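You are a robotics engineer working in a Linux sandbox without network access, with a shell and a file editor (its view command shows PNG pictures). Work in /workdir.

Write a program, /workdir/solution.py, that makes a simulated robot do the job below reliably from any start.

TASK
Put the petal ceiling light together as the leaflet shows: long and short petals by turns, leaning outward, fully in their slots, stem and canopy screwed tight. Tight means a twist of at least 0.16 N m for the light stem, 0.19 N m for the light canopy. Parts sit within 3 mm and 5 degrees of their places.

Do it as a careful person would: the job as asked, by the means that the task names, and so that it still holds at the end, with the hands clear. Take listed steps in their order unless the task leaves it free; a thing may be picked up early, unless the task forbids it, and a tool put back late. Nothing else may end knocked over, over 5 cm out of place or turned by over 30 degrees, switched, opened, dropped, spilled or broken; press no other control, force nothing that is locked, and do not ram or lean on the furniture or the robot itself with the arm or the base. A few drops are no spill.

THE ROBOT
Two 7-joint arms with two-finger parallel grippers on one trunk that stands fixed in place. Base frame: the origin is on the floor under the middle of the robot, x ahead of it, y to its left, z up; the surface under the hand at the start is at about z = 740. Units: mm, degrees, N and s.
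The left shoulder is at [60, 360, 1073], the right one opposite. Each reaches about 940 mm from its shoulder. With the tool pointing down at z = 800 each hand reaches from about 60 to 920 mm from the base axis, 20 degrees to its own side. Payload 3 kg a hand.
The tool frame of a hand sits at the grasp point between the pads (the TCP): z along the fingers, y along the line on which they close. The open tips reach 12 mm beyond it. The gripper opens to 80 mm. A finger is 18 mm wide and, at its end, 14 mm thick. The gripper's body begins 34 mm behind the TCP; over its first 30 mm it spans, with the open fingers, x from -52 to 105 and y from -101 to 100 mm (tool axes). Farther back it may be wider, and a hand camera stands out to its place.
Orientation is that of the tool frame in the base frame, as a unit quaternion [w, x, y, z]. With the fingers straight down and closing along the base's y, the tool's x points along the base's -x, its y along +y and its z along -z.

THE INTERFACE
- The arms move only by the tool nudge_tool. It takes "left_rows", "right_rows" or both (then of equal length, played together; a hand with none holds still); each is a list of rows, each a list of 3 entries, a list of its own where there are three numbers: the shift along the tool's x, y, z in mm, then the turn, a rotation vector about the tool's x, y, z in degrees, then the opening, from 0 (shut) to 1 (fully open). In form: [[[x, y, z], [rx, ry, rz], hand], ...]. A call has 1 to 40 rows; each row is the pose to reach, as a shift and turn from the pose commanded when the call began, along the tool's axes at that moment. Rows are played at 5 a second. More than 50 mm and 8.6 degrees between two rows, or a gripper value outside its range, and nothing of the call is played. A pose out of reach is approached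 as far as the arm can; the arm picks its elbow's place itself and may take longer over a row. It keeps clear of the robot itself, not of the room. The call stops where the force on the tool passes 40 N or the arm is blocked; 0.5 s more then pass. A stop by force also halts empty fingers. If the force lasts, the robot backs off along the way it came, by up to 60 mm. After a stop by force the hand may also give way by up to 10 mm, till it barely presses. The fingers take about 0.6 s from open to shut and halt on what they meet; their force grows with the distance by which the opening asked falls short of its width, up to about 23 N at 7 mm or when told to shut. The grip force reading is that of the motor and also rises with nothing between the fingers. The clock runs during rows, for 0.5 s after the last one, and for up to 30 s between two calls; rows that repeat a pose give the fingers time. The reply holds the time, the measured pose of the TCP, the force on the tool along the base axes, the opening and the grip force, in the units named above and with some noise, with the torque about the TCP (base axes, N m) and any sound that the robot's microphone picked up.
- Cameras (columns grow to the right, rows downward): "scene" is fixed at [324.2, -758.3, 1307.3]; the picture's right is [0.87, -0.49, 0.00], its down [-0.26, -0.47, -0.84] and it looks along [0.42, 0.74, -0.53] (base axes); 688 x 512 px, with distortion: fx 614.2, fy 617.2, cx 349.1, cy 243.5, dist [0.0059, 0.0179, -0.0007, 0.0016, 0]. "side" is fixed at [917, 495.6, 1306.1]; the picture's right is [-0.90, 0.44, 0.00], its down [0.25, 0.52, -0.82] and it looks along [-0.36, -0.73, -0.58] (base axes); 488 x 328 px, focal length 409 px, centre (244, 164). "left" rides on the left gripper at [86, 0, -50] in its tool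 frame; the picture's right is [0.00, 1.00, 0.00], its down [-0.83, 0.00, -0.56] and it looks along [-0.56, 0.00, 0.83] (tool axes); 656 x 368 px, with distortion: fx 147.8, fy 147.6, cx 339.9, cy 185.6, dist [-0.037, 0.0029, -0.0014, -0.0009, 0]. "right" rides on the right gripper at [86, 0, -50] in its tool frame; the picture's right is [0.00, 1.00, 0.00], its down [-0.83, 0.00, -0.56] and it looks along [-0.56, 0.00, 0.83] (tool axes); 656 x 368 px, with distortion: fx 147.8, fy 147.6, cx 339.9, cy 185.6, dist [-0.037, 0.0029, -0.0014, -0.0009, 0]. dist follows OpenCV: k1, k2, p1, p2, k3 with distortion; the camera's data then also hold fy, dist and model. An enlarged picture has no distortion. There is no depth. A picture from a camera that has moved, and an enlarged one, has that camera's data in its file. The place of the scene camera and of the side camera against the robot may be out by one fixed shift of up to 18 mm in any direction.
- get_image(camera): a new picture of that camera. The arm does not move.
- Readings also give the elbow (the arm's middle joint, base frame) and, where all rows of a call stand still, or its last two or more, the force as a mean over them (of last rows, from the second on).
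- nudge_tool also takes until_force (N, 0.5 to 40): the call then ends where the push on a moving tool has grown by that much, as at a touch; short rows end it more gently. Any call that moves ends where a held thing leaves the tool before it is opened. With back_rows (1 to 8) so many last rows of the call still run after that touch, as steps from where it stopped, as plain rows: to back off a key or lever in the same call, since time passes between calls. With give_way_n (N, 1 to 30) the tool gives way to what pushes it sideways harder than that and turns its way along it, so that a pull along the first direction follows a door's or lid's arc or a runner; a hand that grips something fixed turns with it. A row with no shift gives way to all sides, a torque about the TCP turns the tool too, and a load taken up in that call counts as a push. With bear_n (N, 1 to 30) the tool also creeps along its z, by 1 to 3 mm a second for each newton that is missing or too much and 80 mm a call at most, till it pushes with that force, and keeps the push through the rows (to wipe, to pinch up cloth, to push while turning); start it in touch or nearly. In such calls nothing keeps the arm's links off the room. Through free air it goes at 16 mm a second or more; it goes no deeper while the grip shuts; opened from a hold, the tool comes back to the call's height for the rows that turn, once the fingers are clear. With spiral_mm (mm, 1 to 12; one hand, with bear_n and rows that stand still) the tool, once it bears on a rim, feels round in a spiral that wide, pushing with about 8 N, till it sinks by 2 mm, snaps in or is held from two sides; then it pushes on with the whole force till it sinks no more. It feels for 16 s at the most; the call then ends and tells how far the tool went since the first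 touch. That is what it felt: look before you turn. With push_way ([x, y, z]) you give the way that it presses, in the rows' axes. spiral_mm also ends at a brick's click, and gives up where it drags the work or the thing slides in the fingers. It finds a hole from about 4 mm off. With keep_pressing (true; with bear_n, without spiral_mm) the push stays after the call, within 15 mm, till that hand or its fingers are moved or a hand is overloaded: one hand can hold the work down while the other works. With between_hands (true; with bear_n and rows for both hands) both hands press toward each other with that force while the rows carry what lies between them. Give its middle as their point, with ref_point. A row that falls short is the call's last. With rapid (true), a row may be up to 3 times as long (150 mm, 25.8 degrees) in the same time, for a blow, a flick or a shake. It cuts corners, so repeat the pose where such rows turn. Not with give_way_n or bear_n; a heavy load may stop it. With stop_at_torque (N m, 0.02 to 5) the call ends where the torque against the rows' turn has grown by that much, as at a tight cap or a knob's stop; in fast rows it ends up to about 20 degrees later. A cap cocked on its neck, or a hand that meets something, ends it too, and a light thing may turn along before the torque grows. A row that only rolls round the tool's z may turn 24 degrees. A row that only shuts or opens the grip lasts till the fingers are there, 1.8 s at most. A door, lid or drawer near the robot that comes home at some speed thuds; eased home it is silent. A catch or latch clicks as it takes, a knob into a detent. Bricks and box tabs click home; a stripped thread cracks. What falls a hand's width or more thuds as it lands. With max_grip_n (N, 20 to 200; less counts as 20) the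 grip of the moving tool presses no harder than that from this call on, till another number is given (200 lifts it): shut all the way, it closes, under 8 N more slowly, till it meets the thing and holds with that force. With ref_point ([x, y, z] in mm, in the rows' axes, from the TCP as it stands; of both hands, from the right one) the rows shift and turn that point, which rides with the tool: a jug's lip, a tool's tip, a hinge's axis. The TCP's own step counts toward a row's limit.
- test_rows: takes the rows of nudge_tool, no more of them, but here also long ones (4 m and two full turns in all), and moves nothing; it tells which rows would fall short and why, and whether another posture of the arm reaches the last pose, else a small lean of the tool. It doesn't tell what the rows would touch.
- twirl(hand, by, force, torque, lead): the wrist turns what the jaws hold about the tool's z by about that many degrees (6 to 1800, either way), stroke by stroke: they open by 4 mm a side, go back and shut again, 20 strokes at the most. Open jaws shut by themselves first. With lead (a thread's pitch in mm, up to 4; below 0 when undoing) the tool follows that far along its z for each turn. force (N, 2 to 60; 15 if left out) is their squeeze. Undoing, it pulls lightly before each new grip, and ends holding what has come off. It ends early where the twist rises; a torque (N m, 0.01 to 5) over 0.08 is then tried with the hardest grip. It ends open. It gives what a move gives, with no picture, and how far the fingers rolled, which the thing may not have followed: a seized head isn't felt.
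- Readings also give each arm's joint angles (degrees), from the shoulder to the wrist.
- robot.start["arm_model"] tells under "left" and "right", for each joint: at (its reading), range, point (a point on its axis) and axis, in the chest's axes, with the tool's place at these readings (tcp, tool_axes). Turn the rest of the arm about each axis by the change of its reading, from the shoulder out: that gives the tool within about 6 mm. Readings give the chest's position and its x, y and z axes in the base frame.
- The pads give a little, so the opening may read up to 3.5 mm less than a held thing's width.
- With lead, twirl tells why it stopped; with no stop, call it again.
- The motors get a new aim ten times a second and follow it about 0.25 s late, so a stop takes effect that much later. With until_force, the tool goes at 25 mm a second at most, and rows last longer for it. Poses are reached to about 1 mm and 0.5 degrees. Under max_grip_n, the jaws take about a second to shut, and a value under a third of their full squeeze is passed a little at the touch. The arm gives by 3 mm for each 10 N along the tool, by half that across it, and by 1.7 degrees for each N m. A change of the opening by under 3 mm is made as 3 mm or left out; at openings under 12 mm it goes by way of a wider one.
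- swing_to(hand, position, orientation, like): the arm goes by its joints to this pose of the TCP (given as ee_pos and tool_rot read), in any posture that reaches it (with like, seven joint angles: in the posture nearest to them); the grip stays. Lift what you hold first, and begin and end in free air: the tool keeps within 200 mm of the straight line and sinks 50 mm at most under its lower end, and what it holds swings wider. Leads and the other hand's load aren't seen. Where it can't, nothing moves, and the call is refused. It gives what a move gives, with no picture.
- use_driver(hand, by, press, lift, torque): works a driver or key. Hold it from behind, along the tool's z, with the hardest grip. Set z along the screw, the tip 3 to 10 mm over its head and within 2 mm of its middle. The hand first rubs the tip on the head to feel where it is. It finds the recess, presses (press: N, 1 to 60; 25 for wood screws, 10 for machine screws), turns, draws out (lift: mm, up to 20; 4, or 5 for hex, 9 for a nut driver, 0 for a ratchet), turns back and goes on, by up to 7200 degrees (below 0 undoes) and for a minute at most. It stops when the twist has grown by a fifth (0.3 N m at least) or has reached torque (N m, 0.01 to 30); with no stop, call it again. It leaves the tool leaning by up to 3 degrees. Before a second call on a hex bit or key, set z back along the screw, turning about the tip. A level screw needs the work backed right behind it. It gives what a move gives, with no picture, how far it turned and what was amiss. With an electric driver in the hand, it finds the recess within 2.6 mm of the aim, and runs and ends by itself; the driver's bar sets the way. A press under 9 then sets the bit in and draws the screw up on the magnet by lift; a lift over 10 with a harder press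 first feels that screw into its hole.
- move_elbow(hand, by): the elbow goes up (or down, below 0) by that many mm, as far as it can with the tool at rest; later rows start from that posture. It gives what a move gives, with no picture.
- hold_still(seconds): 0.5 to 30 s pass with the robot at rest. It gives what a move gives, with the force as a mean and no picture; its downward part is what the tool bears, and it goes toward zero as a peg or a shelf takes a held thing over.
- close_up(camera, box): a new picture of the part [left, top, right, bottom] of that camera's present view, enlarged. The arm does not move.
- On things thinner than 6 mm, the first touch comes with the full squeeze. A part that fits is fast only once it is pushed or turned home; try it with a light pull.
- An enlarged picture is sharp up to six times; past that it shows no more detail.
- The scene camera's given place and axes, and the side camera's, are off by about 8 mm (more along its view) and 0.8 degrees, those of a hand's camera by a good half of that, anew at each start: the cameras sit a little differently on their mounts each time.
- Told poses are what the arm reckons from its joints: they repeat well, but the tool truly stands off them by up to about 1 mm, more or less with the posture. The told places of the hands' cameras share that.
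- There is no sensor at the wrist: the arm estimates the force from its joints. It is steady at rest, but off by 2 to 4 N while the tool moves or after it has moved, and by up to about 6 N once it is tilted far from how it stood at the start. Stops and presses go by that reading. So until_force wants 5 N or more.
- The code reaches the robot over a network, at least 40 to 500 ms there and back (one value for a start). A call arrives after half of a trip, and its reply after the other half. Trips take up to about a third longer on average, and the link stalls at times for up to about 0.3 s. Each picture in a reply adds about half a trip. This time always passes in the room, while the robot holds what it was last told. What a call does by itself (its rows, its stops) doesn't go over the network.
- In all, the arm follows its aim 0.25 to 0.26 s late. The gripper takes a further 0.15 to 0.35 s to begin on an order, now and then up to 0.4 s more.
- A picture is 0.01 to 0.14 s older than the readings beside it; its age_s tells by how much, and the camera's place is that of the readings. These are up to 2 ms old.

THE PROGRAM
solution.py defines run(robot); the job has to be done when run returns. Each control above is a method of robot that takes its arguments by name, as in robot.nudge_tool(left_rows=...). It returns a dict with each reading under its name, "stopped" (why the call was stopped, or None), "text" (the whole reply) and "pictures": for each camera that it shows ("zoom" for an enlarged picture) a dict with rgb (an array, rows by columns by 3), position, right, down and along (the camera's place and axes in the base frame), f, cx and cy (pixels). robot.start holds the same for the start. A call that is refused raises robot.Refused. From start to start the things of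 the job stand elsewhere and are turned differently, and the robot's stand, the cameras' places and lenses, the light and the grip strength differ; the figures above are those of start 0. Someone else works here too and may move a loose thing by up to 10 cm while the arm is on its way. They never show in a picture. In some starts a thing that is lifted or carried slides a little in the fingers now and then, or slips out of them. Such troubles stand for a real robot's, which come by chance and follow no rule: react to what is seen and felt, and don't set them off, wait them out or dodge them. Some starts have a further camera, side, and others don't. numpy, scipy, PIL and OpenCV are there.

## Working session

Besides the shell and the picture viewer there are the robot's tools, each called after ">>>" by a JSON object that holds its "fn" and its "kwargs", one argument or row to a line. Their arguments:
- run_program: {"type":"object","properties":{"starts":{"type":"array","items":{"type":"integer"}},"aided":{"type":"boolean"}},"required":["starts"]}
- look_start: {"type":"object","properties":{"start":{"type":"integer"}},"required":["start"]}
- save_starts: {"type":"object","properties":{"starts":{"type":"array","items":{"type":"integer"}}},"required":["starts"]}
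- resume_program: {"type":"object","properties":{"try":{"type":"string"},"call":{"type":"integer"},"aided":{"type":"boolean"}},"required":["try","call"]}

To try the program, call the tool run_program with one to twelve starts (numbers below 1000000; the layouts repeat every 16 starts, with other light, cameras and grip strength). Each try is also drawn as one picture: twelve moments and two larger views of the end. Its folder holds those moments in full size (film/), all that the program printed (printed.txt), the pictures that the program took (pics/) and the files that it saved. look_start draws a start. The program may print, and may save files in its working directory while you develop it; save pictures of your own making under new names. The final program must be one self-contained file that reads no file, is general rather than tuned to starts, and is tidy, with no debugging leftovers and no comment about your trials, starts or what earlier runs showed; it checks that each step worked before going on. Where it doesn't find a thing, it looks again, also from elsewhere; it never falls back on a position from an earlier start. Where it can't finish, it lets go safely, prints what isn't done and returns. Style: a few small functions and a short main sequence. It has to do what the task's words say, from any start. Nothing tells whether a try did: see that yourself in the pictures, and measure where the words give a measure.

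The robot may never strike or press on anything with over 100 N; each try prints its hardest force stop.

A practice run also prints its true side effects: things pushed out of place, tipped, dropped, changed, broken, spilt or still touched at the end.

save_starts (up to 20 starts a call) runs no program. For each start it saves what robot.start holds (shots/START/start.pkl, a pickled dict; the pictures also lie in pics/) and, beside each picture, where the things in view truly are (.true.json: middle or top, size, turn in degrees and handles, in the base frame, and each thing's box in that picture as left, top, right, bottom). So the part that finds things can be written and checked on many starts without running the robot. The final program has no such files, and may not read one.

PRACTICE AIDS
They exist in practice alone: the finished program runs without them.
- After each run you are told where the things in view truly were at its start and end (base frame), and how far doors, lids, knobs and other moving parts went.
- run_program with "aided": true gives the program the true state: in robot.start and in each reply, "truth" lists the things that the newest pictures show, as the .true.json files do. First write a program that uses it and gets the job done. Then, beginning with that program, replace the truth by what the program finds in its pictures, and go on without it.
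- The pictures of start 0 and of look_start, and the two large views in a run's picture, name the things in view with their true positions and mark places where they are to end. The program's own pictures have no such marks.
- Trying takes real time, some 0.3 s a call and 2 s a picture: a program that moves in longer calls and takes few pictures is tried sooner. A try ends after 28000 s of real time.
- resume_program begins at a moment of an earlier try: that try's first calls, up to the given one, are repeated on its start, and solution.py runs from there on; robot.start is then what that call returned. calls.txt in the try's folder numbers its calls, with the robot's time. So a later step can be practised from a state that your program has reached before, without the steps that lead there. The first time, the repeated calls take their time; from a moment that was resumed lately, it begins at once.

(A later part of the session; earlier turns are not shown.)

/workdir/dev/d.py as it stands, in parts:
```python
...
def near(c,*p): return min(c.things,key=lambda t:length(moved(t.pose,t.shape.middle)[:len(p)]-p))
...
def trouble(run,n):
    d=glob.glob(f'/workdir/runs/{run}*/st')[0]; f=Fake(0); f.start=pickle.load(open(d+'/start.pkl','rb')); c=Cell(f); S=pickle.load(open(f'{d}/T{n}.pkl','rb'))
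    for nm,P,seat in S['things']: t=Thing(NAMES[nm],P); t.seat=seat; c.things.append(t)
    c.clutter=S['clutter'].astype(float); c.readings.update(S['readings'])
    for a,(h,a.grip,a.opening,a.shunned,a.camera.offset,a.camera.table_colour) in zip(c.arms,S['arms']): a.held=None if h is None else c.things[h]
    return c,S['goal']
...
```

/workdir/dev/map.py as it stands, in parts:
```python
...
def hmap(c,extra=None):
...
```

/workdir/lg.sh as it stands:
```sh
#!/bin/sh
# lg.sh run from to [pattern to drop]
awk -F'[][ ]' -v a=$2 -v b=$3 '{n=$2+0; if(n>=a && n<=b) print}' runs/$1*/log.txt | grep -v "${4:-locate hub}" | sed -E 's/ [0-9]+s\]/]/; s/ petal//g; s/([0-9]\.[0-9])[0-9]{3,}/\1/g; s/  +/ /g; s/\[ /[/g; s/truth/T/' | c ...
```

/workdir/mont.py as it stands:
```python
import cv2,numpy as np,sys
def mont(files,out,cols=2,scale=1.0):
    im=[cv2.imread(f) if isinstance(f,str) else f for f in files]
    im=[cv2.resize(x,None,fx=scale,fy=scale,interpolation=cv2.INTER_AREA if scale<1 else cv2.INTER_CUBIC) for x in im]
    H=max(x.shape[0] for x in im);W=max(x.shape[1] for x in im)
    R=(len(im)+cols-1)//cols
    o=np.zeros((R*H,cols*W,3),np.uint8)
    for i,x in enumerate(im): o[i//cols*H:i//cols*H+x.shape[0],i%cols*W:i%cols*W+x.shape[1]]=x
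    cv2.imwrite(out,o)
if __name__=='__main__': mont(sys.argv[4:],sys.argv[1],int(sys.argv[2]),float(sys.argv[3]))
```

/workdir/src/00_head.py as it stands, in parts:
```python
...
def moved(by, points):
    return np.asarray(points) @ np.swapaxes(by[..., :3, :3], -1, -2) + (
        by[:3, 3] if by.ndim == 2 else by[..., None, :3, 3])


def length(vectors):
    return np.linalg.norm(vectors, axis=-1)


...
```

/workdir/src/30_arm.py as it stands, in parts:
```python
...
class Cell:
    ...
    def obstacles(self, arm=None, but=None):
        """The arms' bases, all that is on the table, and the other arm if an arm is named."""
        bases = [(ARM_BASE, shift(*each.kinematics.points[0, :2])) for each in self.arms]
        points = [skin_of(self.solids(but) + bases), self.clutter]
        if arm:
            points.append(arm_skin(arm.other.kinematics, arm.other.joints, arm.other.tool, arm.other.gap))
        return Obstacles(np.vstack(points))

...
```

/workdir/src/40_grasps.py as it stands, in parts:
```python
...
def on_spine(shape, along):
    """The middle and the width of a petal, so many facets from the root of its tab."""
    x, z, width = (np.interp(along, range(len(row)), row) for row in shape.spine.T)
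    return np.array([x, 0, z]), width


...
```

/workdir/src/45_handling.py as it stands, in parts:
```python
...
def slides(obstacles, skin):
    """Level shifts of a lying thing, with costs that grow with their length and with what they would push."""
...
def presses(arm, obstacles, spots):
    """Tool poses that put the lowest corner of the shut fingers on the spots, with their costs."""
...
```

View /workdir/v/a.png

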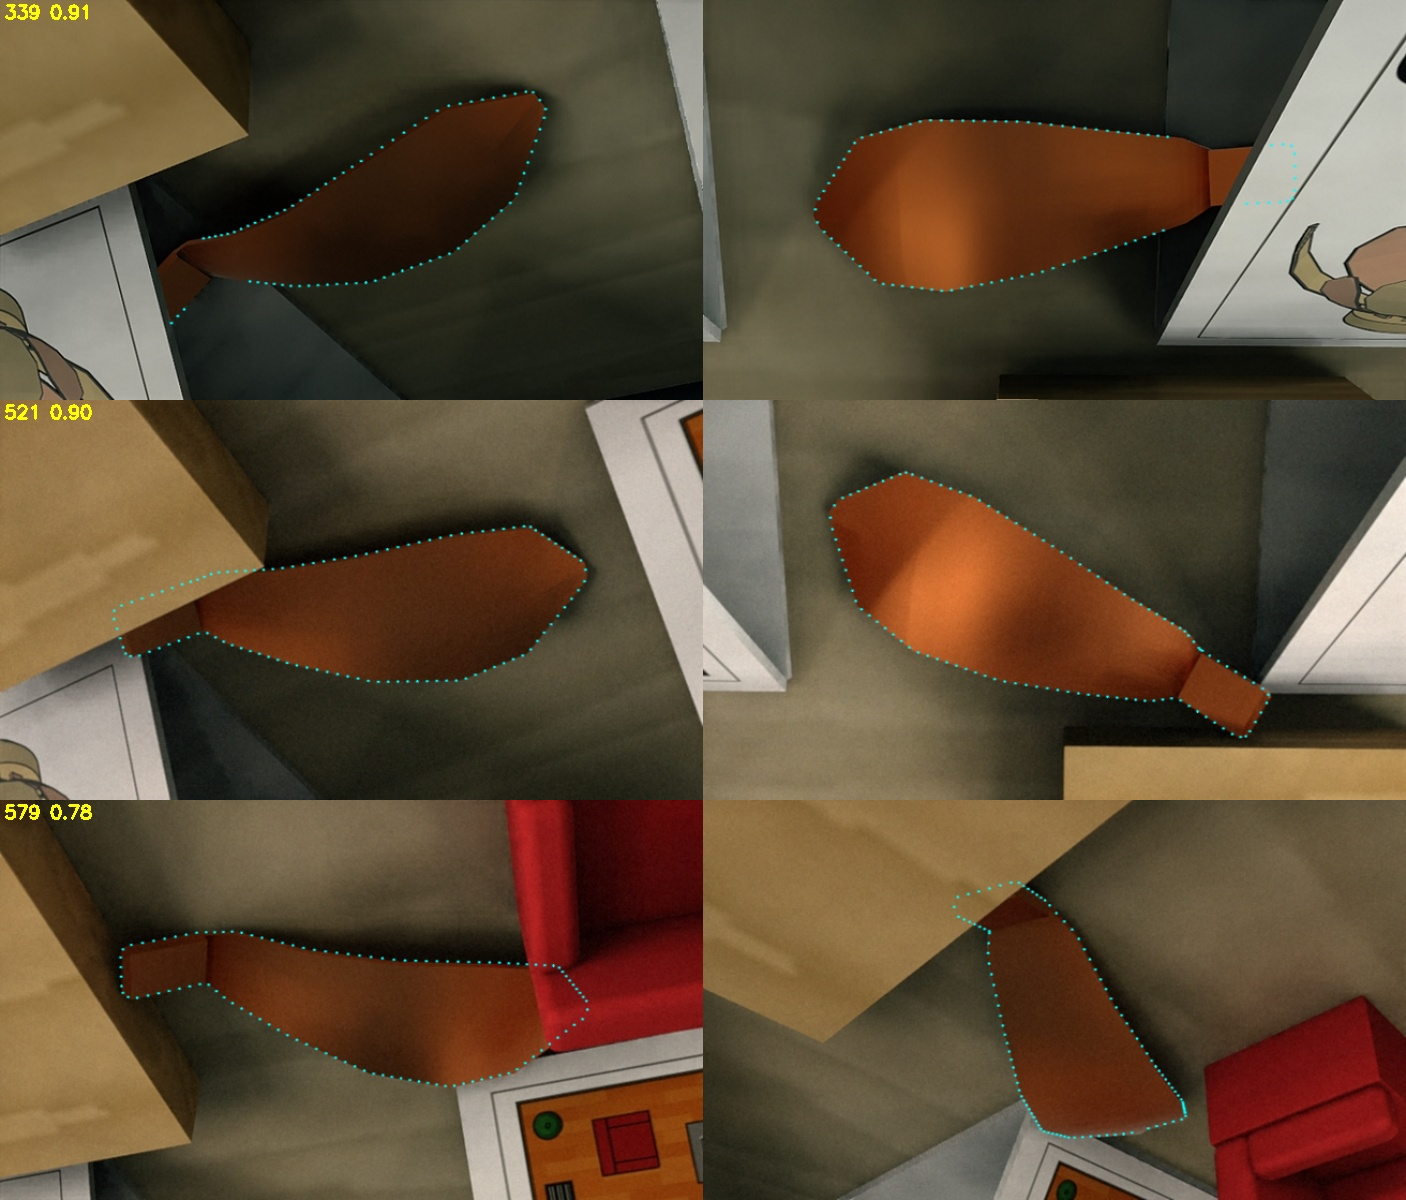

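```bash
cd /workdir/dev && cat map.py && cat > t17.py <<'EOF'
from d import *
from map import hmap
ims=[]
for run,n,xy in(('023_start53',339,(881,158)),('023_start55',521,(864,274)),('023_start61',579,(861,174))):
    c,_=trouble(run,n); th=near(c,*xy); arm=c.arms[1]
    obs=c.obstacles(but=th); sp=moved(th.pose,[on_spine(th.shape,a)[0] for a in (0,1,2,3,4,5,6,7)]); print(sp.T.round())
    ways,wc,free=slides(obs,moved(th.pose,th.shape.probe)); print([(w[:2].round().tolist()) for w,k in zip(ways,wc) if np.isfinite(k) and length(w)>30][:30])
    for m in(51,44,36):
        arm.kinematics.low[3]=m; tools,costs=presses(arm,obs,sp); print(m,costs.reshape(8,-1).min(1),np.isfinite(costs).sum())
    im=hmap(c); u,v=int(700-sp[4,1]),int(1050-sp[4,0]); ims.append(cv2.resize(im[max(0,v-160):v+200,u-170:u+170],(600,620)))
cv2.imwrite('/workdir/v/a.png',np.hstack(ims))
EOF
python3 t17.py
```

```text
exec(open('/workdir/dev/d.py').read())
def hmap(c,extra=None):
    im=np.full((760,1300,3),255,np.uint8)
    def dots(P,col,r):
        P=P[np.argsort(P[:,2])]
        for x,y,z in P:
            k=1-min(1,(z-740)/150)*.8; u,v=int(700-y),int(1050-x); cv2.rectangle(im,(u-r,v-r),(u+r,v+r),[int(k*q) for q in col],-1)
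    dots(c.clutter,(200,200,255),2)
    for t in c.things: dots(skin_of(t.solids()),(255,220,150) if t.shape not in PARTS else (60,255,60),1)
    return im
if __name__=='__main__': mont([cv2.resize(hmap(fake(int(l))),None,fx=.55,fy=.55,interpolation=cv2.INTER_AREA) for l in sys.argv[1:]],'v/map.png',2)
[[887. 885. 885. 883. 881. 878. 877. 875.]
 [102. 119. 125. 142. 162. 184. 201. 215.]
 [754. 744. 746. 753. 757. 755. 749. 741.]]
[[35.0, 0.0], [55.0, 0.0], [34.0, 9.0], [53.0, 14.0], [77.0, 21.0], [30.0, 17.0], [48.0, 27.0], [25.0, 25.0], [18.0, 30.0], [9.0, 34.0], [-17.0, 30.0], [-25.0, 25.0], [-39.0, 39.0], [-57.0, 57.0], [-30.0, 17.0], [34.0, -9.0]]
51 [ inf  inf  inf  inf 1.84 1.61 1.52  inf] 14
44 [ inf  inf  inf  inf 1.56 1.33 1.24  inf] 14
36 [ inf  inf  inf  inf 1.24 1.13 1.11  inf] 14
[[840. 849. 851. 857. 864. 873. 881. 888.]
 [222. 238. 244. 260. 278. 298. 314. 326.]
 [753. 743. 745. 752. 756. 755. 749. 741.]]
[[35.0, 0.0], [55.0, 0.0], [80.0, 0.0], [110.0, 0.0], [34.0, 9.0], [34.0, -9.0]]
51 [1.   0.85 0.86 0.85 0.86 0.96  inf  inf] 72
44 [0.86 0.62 0.62 0.68 0.81 0.88  inf  inf] 74
36 [0.66 0.62 0.53 0.53 0.58 0.88  inf  inf] 75
[[836. 844. 847. 854. 863. 872. 880. 886.]
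 [123. 139. 144. 160. 178. 197. 213. 225.]
 [752. 742. 744. 751. 756. 754. 748. 741.]]
[]
51 [ inf 1.56 1.57 1.22 1.37  inf  inf  inf] 78
44 [2.   1.28 1.29 1.11 1.14 1.87  inf  inf] 99
36 [1.68 0.96 0.97 1.03 1.14 1.55  inf  inf] 114
```

View /workdir/v/a.png

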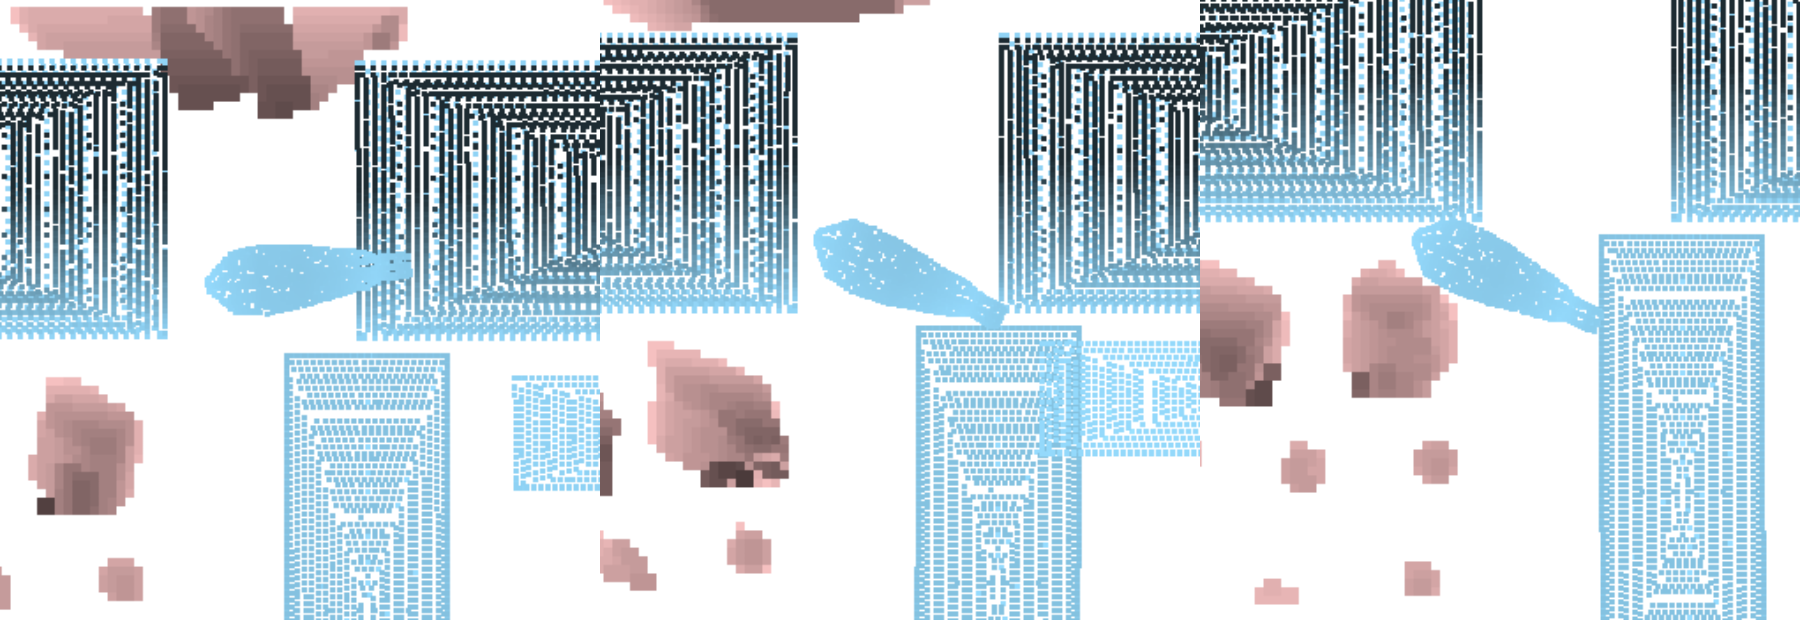

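```bash
cd /workdir && ./lg.sh 023_start54 680 697 | tail -9; ./lg.sh 023_start54 735 905 "locate\|held\|touch\|closed" 170| cut -c1-170 | grep -v "^\[[0-9]*\] stem" | head -40; ./lg.sh 023_start58 655 666 xx 200 | tail -4;  ./lg.sh 023_start63 500 536 "locate hub\|held" | tail -9
```

```text
[681] touch left [0.7 -0.2 -4. ] [-1.0, -2.2, 0.2]
[683] done [('ri', 1), ('sh', 5), ('lo', 3), ('st', 0), ('ca', 0)] cpu226
[683] INSTALL long
[683] chose mount long[473 -324 752] right
[688] locate long[473 -325 752] [0.3 -0.2 0.4 0.6 -0.3 0.1] s0.88 T[-0.7 -1.4 0.7]
[688] plan_drag right long[473 -325 752] inf [0.47, 0.86, -0.21] [17.5 -30.3 0. ] at [37.3 12.6 14.1] [-0.2 -0.3 -0.9]
[696] stop nudge_tool ['right_rows'] stopped in row 2 (right hand): the force on the tool passed its limit at 41 N (the readings are fr
[696] TROUBLE Lost the right arm was stopped: stopped in row 2 (right hand): the force on the tool passed its limit at 41 N (the readin
[737] stock cpu10 hub:1 rack:2 board:1 leaflet:2 ring:1 stem:1 canopy:1 short:5 long:5 clutter 34295
[737] INSTALL long
[737] chose mount long[580 -61 748] left
[742] grasp w48/60@68 tilt15 c0.3 4.6
[753] meet Fw2/22@106 tilt50 c1.2 [468.7 125. 845. ] giver [0. -0.9 -0.4] taker [-0.1 0.8 -0.6]
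[785] lined [-0.5 0.3 23.7] 0.1
[793] lined [-7.9 0.1 20.9] 0.3
[798] inserted [0.4 0. 0.3] 0.4 -108.0
[806] seat 1.5 [-0.5 0.3 0. ] 2.1
[806] done [('ri', 1), ('sh', 5), ('lo', 4), ('st', 0), ('ca', 0)] cpu258
[806] INSTALL long
[806] chose move_aside long[474 -331 748] left
[815] plan_drag left long[471 -333 749] inf [0.73, 0.52, -0.44] None
[815] TROUBLE Trouble no grasp is free on the long @ _run_code install move_aside pick
[815] INSTALL long
[815] chose move_aside long[471 -333 749] right
[823] plan_drag right long[474 -332 748] inf [0.74, 0.51, -0.44] [-24.7 -24.7 0. ] at [21.8 9.6 1.7] [-0.5 0. -0.9]
[839] dragged [-22.4 -16.5 -2.3] s0.74 T[-1.2 -1.9 0.1]
[839] done [('ri', 1), ('sh', 5), ('lo', 4), ('st', 0), ('ca', 0)] cpu269
[839] INSTALL long
[839] chose move_aside long[451 -348 746] right
[843] grasp w13/18@-18 tilt15 c2.0 10.9
[843] plan_drag right long[451 -348 746] 10.9 [0.87, 0.0, -0.5] [17.3 -10. 0. ] at [18.3 1.5 -3. ] [-0.3 0. -1. ]
[860] dragged [16. -8.8 -0.2] s0.97 T[-1.1 -1.9 0.2]
[860] done [('ri', 1), ('sh', 5), ('lo', 4), ('st', 0), ('ca', 0)] cpu286
[860] INSTALL long
[860] chose move_aside long[467 -357 746] right
[864] grasp w13/25@-15 tilt0 c1.1 8.9
[864] plan_drag right long[467 -357 746] 8.9 [0.87, 0.0, -0.5] None
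[874] set_down long[499 -412 863]
[885] done [('ri', 1), ('sh', 5), ('lo', 4), ('st', 0), ('ca', 0)] cpu307
[885] INSTALL long
[885] chose move_aside canopy[797 -174 767] right
[889] grasp w56/70@29 tilt15 c1.0 5.4
[901] set_down canopy[799 -174 920]
[902] TROUBLE Trouble nudge_tool was refused: row 1 steps farther than a row can; nothing moved @ set_down travel follow play call
[902] set_down canopy[663 74 988]
[904] TROUBLE Trouble nudge_tool was refused: row 1 steps farther than a row can; nothing moved @ set_down travel move follow play call
[904] set_down canopy[659 78 984]
[663] grasp w48/60@69 tilt0 c0.3 4.4
[665] TROUBLE Trouble nudge_tool was refused: row 1 steps farther than a row can; nothing moved @ bring pick travel follow play call
[665] INSTALL long
[665] chose mount long[441 -98 746] right
[514] dragged [3.4 -23.7 7.6] s0.25 T[-4.8 -104.7 -12.4]
[514] done [('ri', 1), ('sh', 5), ('lo', 3), ('st', 0), ('ca', 0)] cpu205
[514] INSTALL long
[514] chose mount long[520 -229 760] right
[518] TROUBLE Lost the long is not where it was @ install mount examine locate
[535] TROUBLE Lost the right arm has no clear way @ take_stock take_stock survey travel
```

```bash
cd /workdir; ls; wc -l src/*.py
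```

```text
__pycache__
b.sh
data
dev
lg.sh
mk.sh
mont.py
pics
runs
shots
solution.py
src
src_v1
start0
tr.py
v
  100 src/00_head.py
  161 src/05_shapes.py
  265 src/10_vision.py
  200 src/15_search.py
   48 src/20_kinematics.py
   79 src/25_room.py
  250 src/30_arm.py
  177 src/35_looking.py
  165 src/40_grasps.py
  348 src/45_handling.py
  135 src/50_main.py
 1928 total
## context 4
Petal blade has V section (creased) - model refit. resume works (dev/resume.txt -> runs/N/st/<call>.pkl). ./lg.sh run from to [drop-pattern] shows log compactly. dev/ed.py sub/fn edit helpers. d.state(run,n), near(c,x,y).
Starts in one run_program call run in parallel; real time = .3/call + 2/picture + CPU.
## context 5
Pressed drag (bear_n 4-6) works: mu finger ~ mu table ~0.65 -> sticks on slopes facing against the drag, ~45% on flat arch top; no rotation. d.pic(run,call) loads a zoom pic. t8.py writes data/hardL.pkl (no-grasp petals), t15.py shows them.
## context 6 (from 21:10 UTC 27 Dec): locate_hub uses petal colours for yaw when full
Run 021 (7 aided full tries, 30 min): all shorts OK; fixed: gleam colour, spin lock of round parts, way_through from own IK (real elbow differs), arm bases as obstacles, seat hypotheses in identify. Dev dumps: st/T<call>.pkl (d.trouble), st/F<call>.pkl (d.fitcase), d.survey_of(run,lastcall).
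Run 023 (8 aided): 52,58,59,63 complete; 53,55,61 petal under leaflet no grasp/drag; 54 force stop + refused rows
```

```bash
cd /workdir; cat src/00_head.py src/05_shapes.py src/50_main.py
```

```text
"""Put the petal ceiling light together: ring, short petals, long petals, stem, canopy.

The parts are found by fitting their shapes to the outlines in the hand cameras' pictures.
Poses are 4 x 4 matrices in the base frame; lengths are in mm and angles in degrees.
"""
import collections
import contextlib
import copy
import functools
import itertools

import cv2
import numpy as np
from scipy import ndimage
from scipy.spatial import cKDTree
from scipy.spatial.transform import Rotation

TABLE, TABLE_EDGE = 740.0, 295.0
HANDS = ("right", "left")
ARM_RADIUS = 72.0
APPROACH, HOVER = 60.0, 35.0
PITCH, PRESS = 1.25, 8.0
AWKWARD = 8.0
UP = np.array([0.0, 0.0, 1.0])


class Trouble(Exception):
    """A step did not work out."""


class Lost(Trouble):
    """The table is not as it was thought to be."""


# ---------------------------------------------------------------- geometry

def pose(place=(0, 0, 0), axes=None):
    out = np.eye(4)
    out[:3, 3] = place
    if axes is not None:
        out[:3, :3] = axes
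    return out


def shift(x=0.0, y=0.0, z=0.0):
    return pose((x, y, z))


def turn(x=0.0, y=0.0, z=0.0):
    """The pose that turns by a rotation vector."""
    return pose(axes=cv2.Rodrigues(np.radians([x, y, z], dtype=float))[0])


def twist(of):
    """Shift and rotation vector of a pose."""
    return np.r_[of[:3, 3], Rotation.from_matrix(of[:3, :3]).as_rotvec(degrees=True)]


def untwist(six):
    return shift(*six[:3]) @ turn(*six[3:6])


def inverse(of):
    return np.linalg.inv(of)


def moved(by, points):
    return np.asarray(points) @ np.swapaxes(by[..., :3, :3], -1, -2) + (
        by[:3, 3] if by.ndim == 2 else by[..., None, :3, 3])


def length(vectors):
    return np.linalg.norm(vectors, axis=-1)


def unit(vectors):
    vectors = np.asarray(vectors, float)
    return vectors / (length(vectors)[..., None] + 1e-12)


def tool_pose(place, along, closing):
    """The tool at a place, fingers along one direction, closing as near as may be along another."""
    z = unit(along)
    x = unit(np.cross(closing, z))
    return pose(place, np.c_[x, np.cross(z, x), z])


def downward(yaw=0.0, pitch=0.0):
    """Fingers down; with yaw 0 the camera looks ahead, and pitch swings the fingers that way."""
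    return turn(z=yaw) @ turn(y=180 - pitch)


def spins(step, up_to=360):
    return [turn(z=angle) for angle in range(0, up_to, step)]


def ramp(value, zero, one):
    return np.clip((value - zero) / (one - zero), 0, 1)


# ---------------------------------------------------------------- shapes of the things

class Shape:
    """A body lofted through cross sections, with points along its edges and on its skin.

    `marks` are closed lines on upward faces (slots, holes, rims) that show in pictures too.
    """

    def __init__(self, name, colour, sections, marks=(), spacing=2.5):
        self.name, self.colour = name, colour
        self.sections = np.array(sections, float)
        rings, corners = self.sections.shape[:2]
        self.vertices = self.sections.reshape(-1, 3)
        self.middle = (self.vertices.min(0) + self.vertices.max(0)) / 2
        self.radius = length(self.vertices - self.middle).max()
        index = np.arange(rings * corners).reshape(rings, corners)
        beside = np.roll(index, -1, 1)
        quads = np.stack([index[:-1], beside[:-1], beside[1:], index[1:]], -1).reshape(-1, 4)
        self.faces = list(quads) + [index[0, ::-1], index[-1]]
        self.normals = np.array([unit(np.cross(corners, np.roll(corners, -1, 0)).sum(0))
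                                 for corners in (self.vertices[face] for face in self.faces)])
        self.edges = self._edge_points(spacing)
        self.marks = self._mark_points(marks, spacing)
        skin = np.vstack([polygon_points(self.vertices[face], spacing) for face in self.faces])
        self.skin = thinned(skin, spacing)
        self.probe = thinned(skin, 7)

    def _edge_points(self, spacing):
        """Rows of: point, direction, and the normals of the two faces that meet there."""
        normals = {}
        for face, normal in zip(self.faces, self.normals):
            for ends in zip(face, np.roll(face, -1)):
                normals.setdefault(tuple(sorted(ends)), []).append(normal)
        return np.array([[point, unit(self.vertices[b] - self.vertices[a]), *pair]
                         for (a, b), pair in normals.items()
                         for point in line_points(self.vertices[a], self.vertices[b], spacing)])

    @staticmethod
    def _mark_points(marks, spacing):
        return np.array([[point, unit(b - a)] for line in marks
                         for a, b in zip(line, np.roll(line, -1, 0))
                         for point in line_points(a, b, spacing)]).reshape(-1, 2, 3)


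def line_points(a, b, spacing):
    count = max(1, round(length(b - a) / spacing))
    return a + np.outer((np.arange(count) + 0.5) / count, b - a)


def polygon_points(corners, spacing):
    """Points all over a convex polygon."""
    middle = corners.mean(0)
    steps = int(length(corners - middle).max() / spacing) + 1
    rings = [middle + (corners - middle) * (k + 1) / steps for k in range(steps)]
    return np.vstack([corners] + [line_points(a, b, spacing) for ring in rings[::-1]
                                  for a, b in zip(ring, np.roll(ring, -1, 0))])


def thinned(points, cell):
    _, first = np.unique(np.floor(points / cell).astype(int), axis=0, return_index=True)
    return points[first]


def circle(radius, height, corners=36):
    angle = np.arange(corners) * 2 * np.pi / corners
    return np.c_[radius * np.cos(angle), radius * np.sin(angle), np.full(corners, height)]


def oblong(thick, wide, height=0.0):
    return np.array([[u * thick / 2, v * wide / 2, height]
                     for u, v in ((1, -1), (1, 1), (-1, 1), (-1, -1))])


def block_shape(name, colour, size, spacing=4.0):
    return Shape(name, colour, [oblong(*size[:2]), oblong(*size)], spacing=spacing)


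def round_shape(name, colour, outline, marks=()):
    return Shape(name, colour, [circle(r, z) for r, z in outline], marks)


def creased(thick, wide, height=0.0, crease=0.0):
    """An oblong whose middle stands out along x."""
    return np.array([[u * thick / 2 + crease * (0.5 - abs(v)), v * wide / 2, height]
                     for u in (1, -1) for v in (-u, 0, u)])


def petal_shape(name, colour, blade):
    """Origin at the root of the tab, z up along the tab, x the way the blade leans.

    `blade` lists x, z and width where its facets meet.
    """
    slope = np.degrees(np.arctan2(*np.diff(np.array(blade)[:, :2], axis=0).T))
    slope = np.r_[slope[0], (slope[:-1] + slope[1:]) / 2, slope[-1]]
    sections = [creased(1.7, 11, -TAB_LENGTH), creased(3.2, TAB_WIDTH, 1.5 - TAB_LENGTH), creased(3.2, TAB_WIDTH)]
    sections += [moved(shift(x, 0, z) @ turn(y=lean), creased(1.3, width, 0, 1.55))
                 for (x, z, width), lean in zip(blade, slope)]
    shape = Shape(name, colour, sections)
    shape.spine = np.array([(0, -TAB_LENGTH, TAB_WIDTH)] + blade)
    return shape


TAB_WIDTH, TAB_LENGTH = 12.9, 20.0
HUB_TOP, POST_TOP, RING_HEIGHT, STEM_HEIGHT, CANOPY_HEIGHT = 26.0, 64.0, 30.0, 138.0, 36.0
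SLOTS = [turn(z=36 * k) @ shift(40, 0, HUB_TOP) for k in range(10)]

SHORT = petal_shape("short petal", "copper", [
    (0.6, 0.4, 13.8), (5.66, 4.46, 19.87), (20.1, 15.3, 26.17), (34.41, 30.4, 34.26), (44.46, 49.8, 39.13),
    (48.05, 67.65, 34.24), (48.87, 83.43, 6.4)])
LONG = petal_shape("long petal", "brass", [
    (1.0, 0.8, 13.8), (7.89, 7.9, 19.78), (28.07, 23.06, 31.96), (47.94, 44.01, 41.9), (61.93, 71.09, 47.94),
    (66.87, 96.03, 41.97), (67.85, 118.04, 7.95)])
PETALS = (SHORT, LONG)
HUB = round_shape("hub", "brass", [(52, 8), (52, HUB_TOP)],
                  [moved(slot, oblong(3.5, 13.6)) for slot in SLOTS] + [circle(52, HUB_TOP)])
POST = round_shape("post", "brass", [(4, HUB_TOP), (4, POST_TOP)])
RING = round_shape("ring", "white", [(24, 0), (24, RING_HEIGHT)],
                   [circle(4.5, RING_HEIGHT, 16), circle(24, RING_HEIGHT)])
STEM = round_shape("stem", "brass", [(11, 0), (11, 18), (9.4, 20), (9.4, 98), (11, 100), (11, 130),
                                     (3.7, 130.1), (3.7, STEM_HEIGHT)])
CANOPY = round_shape("canopy", "canopy", [(16, 0), (16, 15), (28, 20), (28, CANOPY_HEIGHT)],
                     [circle(26, CANOPY_HEIGHT), circle(4, CANOPY_HEIGHT, 16)])
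RACK = block_shape("rack", "wood", (300, 91, 22))
BOARD = block_shape("board", "wood", (240, 64, 8))
LEAFLET = Shape("leaflet", "white", [oblong(4, 410) + (2, 0, 0), oblong(4, 410, 257) + (156.5, 0, 0)], spacing=6)
FOOT = Shape("leaflet's foot", "white", [oblong(160, 410, z) + (82, 0, 0) for z in (0, 4)], spacing=6)

# The parts in the leaflet's order, how far each goes into its seat, and where the round ones sit.
PARTS = {RING: 1, SHORT: 5, LONG: 5, STEM: 1, CANOPY: 1}
ROUND, SCREWED = (RING, STEM, CANOPY), (STEM, CANOPY)
ENTRY = {RING: POST_TOP - HUB_TOP, SHORT: 16.0, LONG: 16.0, STEM: 9.0, CANOPY: 9.0}
SEAT_HEIGHT = {RING: HUB_TOP, STEM: HUB_TOP + RING_HEIGHT, CANOPY: HUB_TOP + RING_HEIGHT + 130}

# Parts of a hand in its tool frame, as ranges of x, y and z; a finger's y counts from its pad.
FINGER = [((-9, 9), (0, 15), (4, 12)), ((-9.5, 9.5), (0, 18), (-4, 4)), ((-10, 10), (0, 21), (-13, -4)),
          ((-10.5, 10.5), (0, 26), (-34, -13))]
PALM = [((-20, 20), (-102, 102), (-60, -34)), ((-28, 28), (-102, 102), (-160, -60)),
        ((-52, -20), (-16, 16), (-80, -40)), ((20, 106), (-13, 13), (-90, -43)), ((-48, 48), (-48, 48), (-290, -98))]
# Balls inside those parts: x, y, z and radius.
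FINGER_BALLS = [(0, 7.5, 4.5, 8.5), (0, 9, -3, 9.5), (0, 11, -13, 10.5), (0, 15, -24, 11.5)]
PALM_BALLS = [(0, 82, -54, 24), (0, 50, -54, 24), (0, 17, -54, 24), (93, 0, -56, 18), (65, 0, -56, 18), (37, 0, -56, 18),
              (-39, 0, -53, 18), (0, 74, -88, 33), (0, 74, -131, 33), (93, 0, -77, 18), (0, 0, -146, 52)]


def box_shape(ranges):
    (left, right), (near, far), heights = ranges
    middle = ((left + right) / 2, (near + far) / 2, 0)
    return Shape("hand", None, [oblong(right - left, far - near, z) + middle for z in heights], spacing=5)


ARM_BASE = Shape("arm's base", None, [circle(125, z, 16) for z in (TABLE, 1130)], spacing=20)
PALM_SHAPES = list(map(box_shape, PALM))
FINGER_SHAPE = Shape("finger", None, [oblong(18, far - near, z) + (0, (near + far) / 2, 0) for z, near, far in (
    (-34, 12, 27), (-22.1, 12, 27), (-22, 17, 27), (-5.7, 8.5, 17), (-5.6, 0, 17), (12, 0, 14.5))], spacing=4)


def hand_solids(tool, gap):
    fingers = [(FINGER_SHAPE, tool @ turn(z=side) @ shift(y=gap / 2)) for side in (0, 180)]
    return fingers + [(shape, tool) for shape in PALM_SHAPES]


# ---------------------------------------------------------------- the job

def choose(cell, shape):
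    """What to do next for a shape: the step, the arm and the part.

    Parts near the hub go first, as the petals on it will hang over them.
    """
    loose = [thing for thing in cell.of(shape) if thing.seat is None]
    if not loose:
        raise Lost(f"no loose {shape.name} is to be seen")
    for thing in loose:
        if seat_under(cell, thing, 12) is not None:
            above = shift(z=150) @ cell.hub.pose @ downward()
            return mount, min(cell.arms, key=lambda arm: arm.strain(above)[0][0] + thing.attempts[arm]), thing
    step = mount
    if shape in PETALS and not any(final_grasps(cell, arm, thing) for arm in cell.arms for thing in loose):
        step, loose = move_aside, [min((thing for thing in cell.things if thing.shape in PARTS and thing.seat is None),
                                       key=lambda thing: hub_distance(cell, thing) + 20 * thing.attempts.total())]

    def effort(arm, thing):
        reach = length(thing.pose[:2, 3] - arm.kinematics.points[0, :2])
        return (min(best_grasp(cell, arm, thing)[0], 7 + reach / 100) + min(hub_distance(cell, thing), 200) / 12 +
                thing.attempts[arm] + 20 * (reach > 900))

    return step, *min(itertools.product(cell.arms, loose), key=lambda option: effort(*option))


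def hub_distance(cell, thing):
    return length((moved(thing.pose, thing.shape.middle) - cell.hub.pose[:3, 3])[:2])


def seat_under(cell, thing, up_to):
    """The free seat that a part is in, give or take a height; None if there is none."""
    for seat in free_seats(cell, thing.shape):
        error, angle = off_seat(cell, thing, seat)
        if length(error[:2]) < 2.5 and -3 < error[2] < up_to and angle < 5:
            return seat
    return None


def examine(cell, arm, thing):
    """Look at a part closely, and at the hub too if it is near; gives the views."""
    views = views_of(cell, arm, thing)
    locate(cell, thing, views)
    if length(thing.pose[:2, 3] - cell.hub.pose[:2, 3]) < 60:
        locate_hub(cell, arm, views)
    for view in views:
        cell.clutter = carved(cell.clutter, view, cell.solids())
    return views


def bring(cell, arm, thing, views):
    """Take a part and bring it to its seat, passing it on where needed; gives the arm that holds it there."""
    grasp = pick(cell, arm, thing, views)
    if grasp is None:
        return None
    for _ in range(4):
        if grasp.final and np.isfinite(seat_costs(cell, arm, thing, [inverse(arm.grip)]).min()):
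            insert(cell, arm)
            return arm
        if thing.shape not in PETALS and inverse(arm.grip)[2, 2] < -0.4:
            break
        arm, grasp = hand_over(cell, arm)
    set_down(cell, arm)
    return None


def mount(cell, arm, thing):
    """Get a part into its seat, or at least a step nearer to that."""
    screwed, views = thing.shape in SCREWED, examine(cell, arm, thing)
    if seat_under(cell, thing, 12 if screwed else 1.5) is None:
        arm = bring(cell, arm, thing, views)
        if arm is None:
            return
        if screwed:
            run_down(cell, arm)
        let_go(arm)
        examine(cell, arm, thing)
    elif screwed:
        grip_on_axis(cell, arm, thing)
        run_down(cell, arm)
        let_go(arm)
        examine(cell, arm, thing)
    seat = seat_under(cell, thing, 1.5)
    if seat is not None and (not screwed or tighten(cell, arm, thing)):
        thing.seat = seat


def move_aside(cell, arm, thing):
    if pick(cell, arm, thing, examine(cell, arm, thing)):
        set_down(cell, arm)
        examine(cell, arm, thing)


def install(cell, shape):
    step, arm, thing = choose(cell, shape)
    thing.attempts[arm] += 5
    arm.other.park()
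    step(cell, arm, thing)
    thing.attempts[arm] -= 4


def empty_hands(cell):
    """Put down what the hands still hold."""
    for arm in sorted(cell.arms, key=lambda arm: arm.held is not None):
        if arm.held and arm.gap > 0.5:
            arm.other.park()
            set_down(cell, arm)
        elif arm.opening == 0:
            let_go(arm, 30)


def missing(cell):
    return [shape for shape, count in PARTS.items() if len(cell.mounted(shape)) < count]


def run(robot):
    cell, troubles, look_again = Cell(robot), [], True
    for _ in range(60):
        try:
            empty_hands(cell)
            if look_again:
                take_stock(cell)
                look_again = False
            if not missing(cell) or len(troubles) > 12:
                break
            install(cell, missing(cell)[0])
        except Trouble as trouble:
            troubles.append(str(trouble))
            look_again = look_again or isinstance(trouble, Lost)
    for arm in cell.arms:
        with contextlib.suppress(Trouble):
            arm.park()
    if missing(cell):
        print("Not done:", ", ".join(shape.name for shape in missing(cell)), "-", *troubles[-1:])
```

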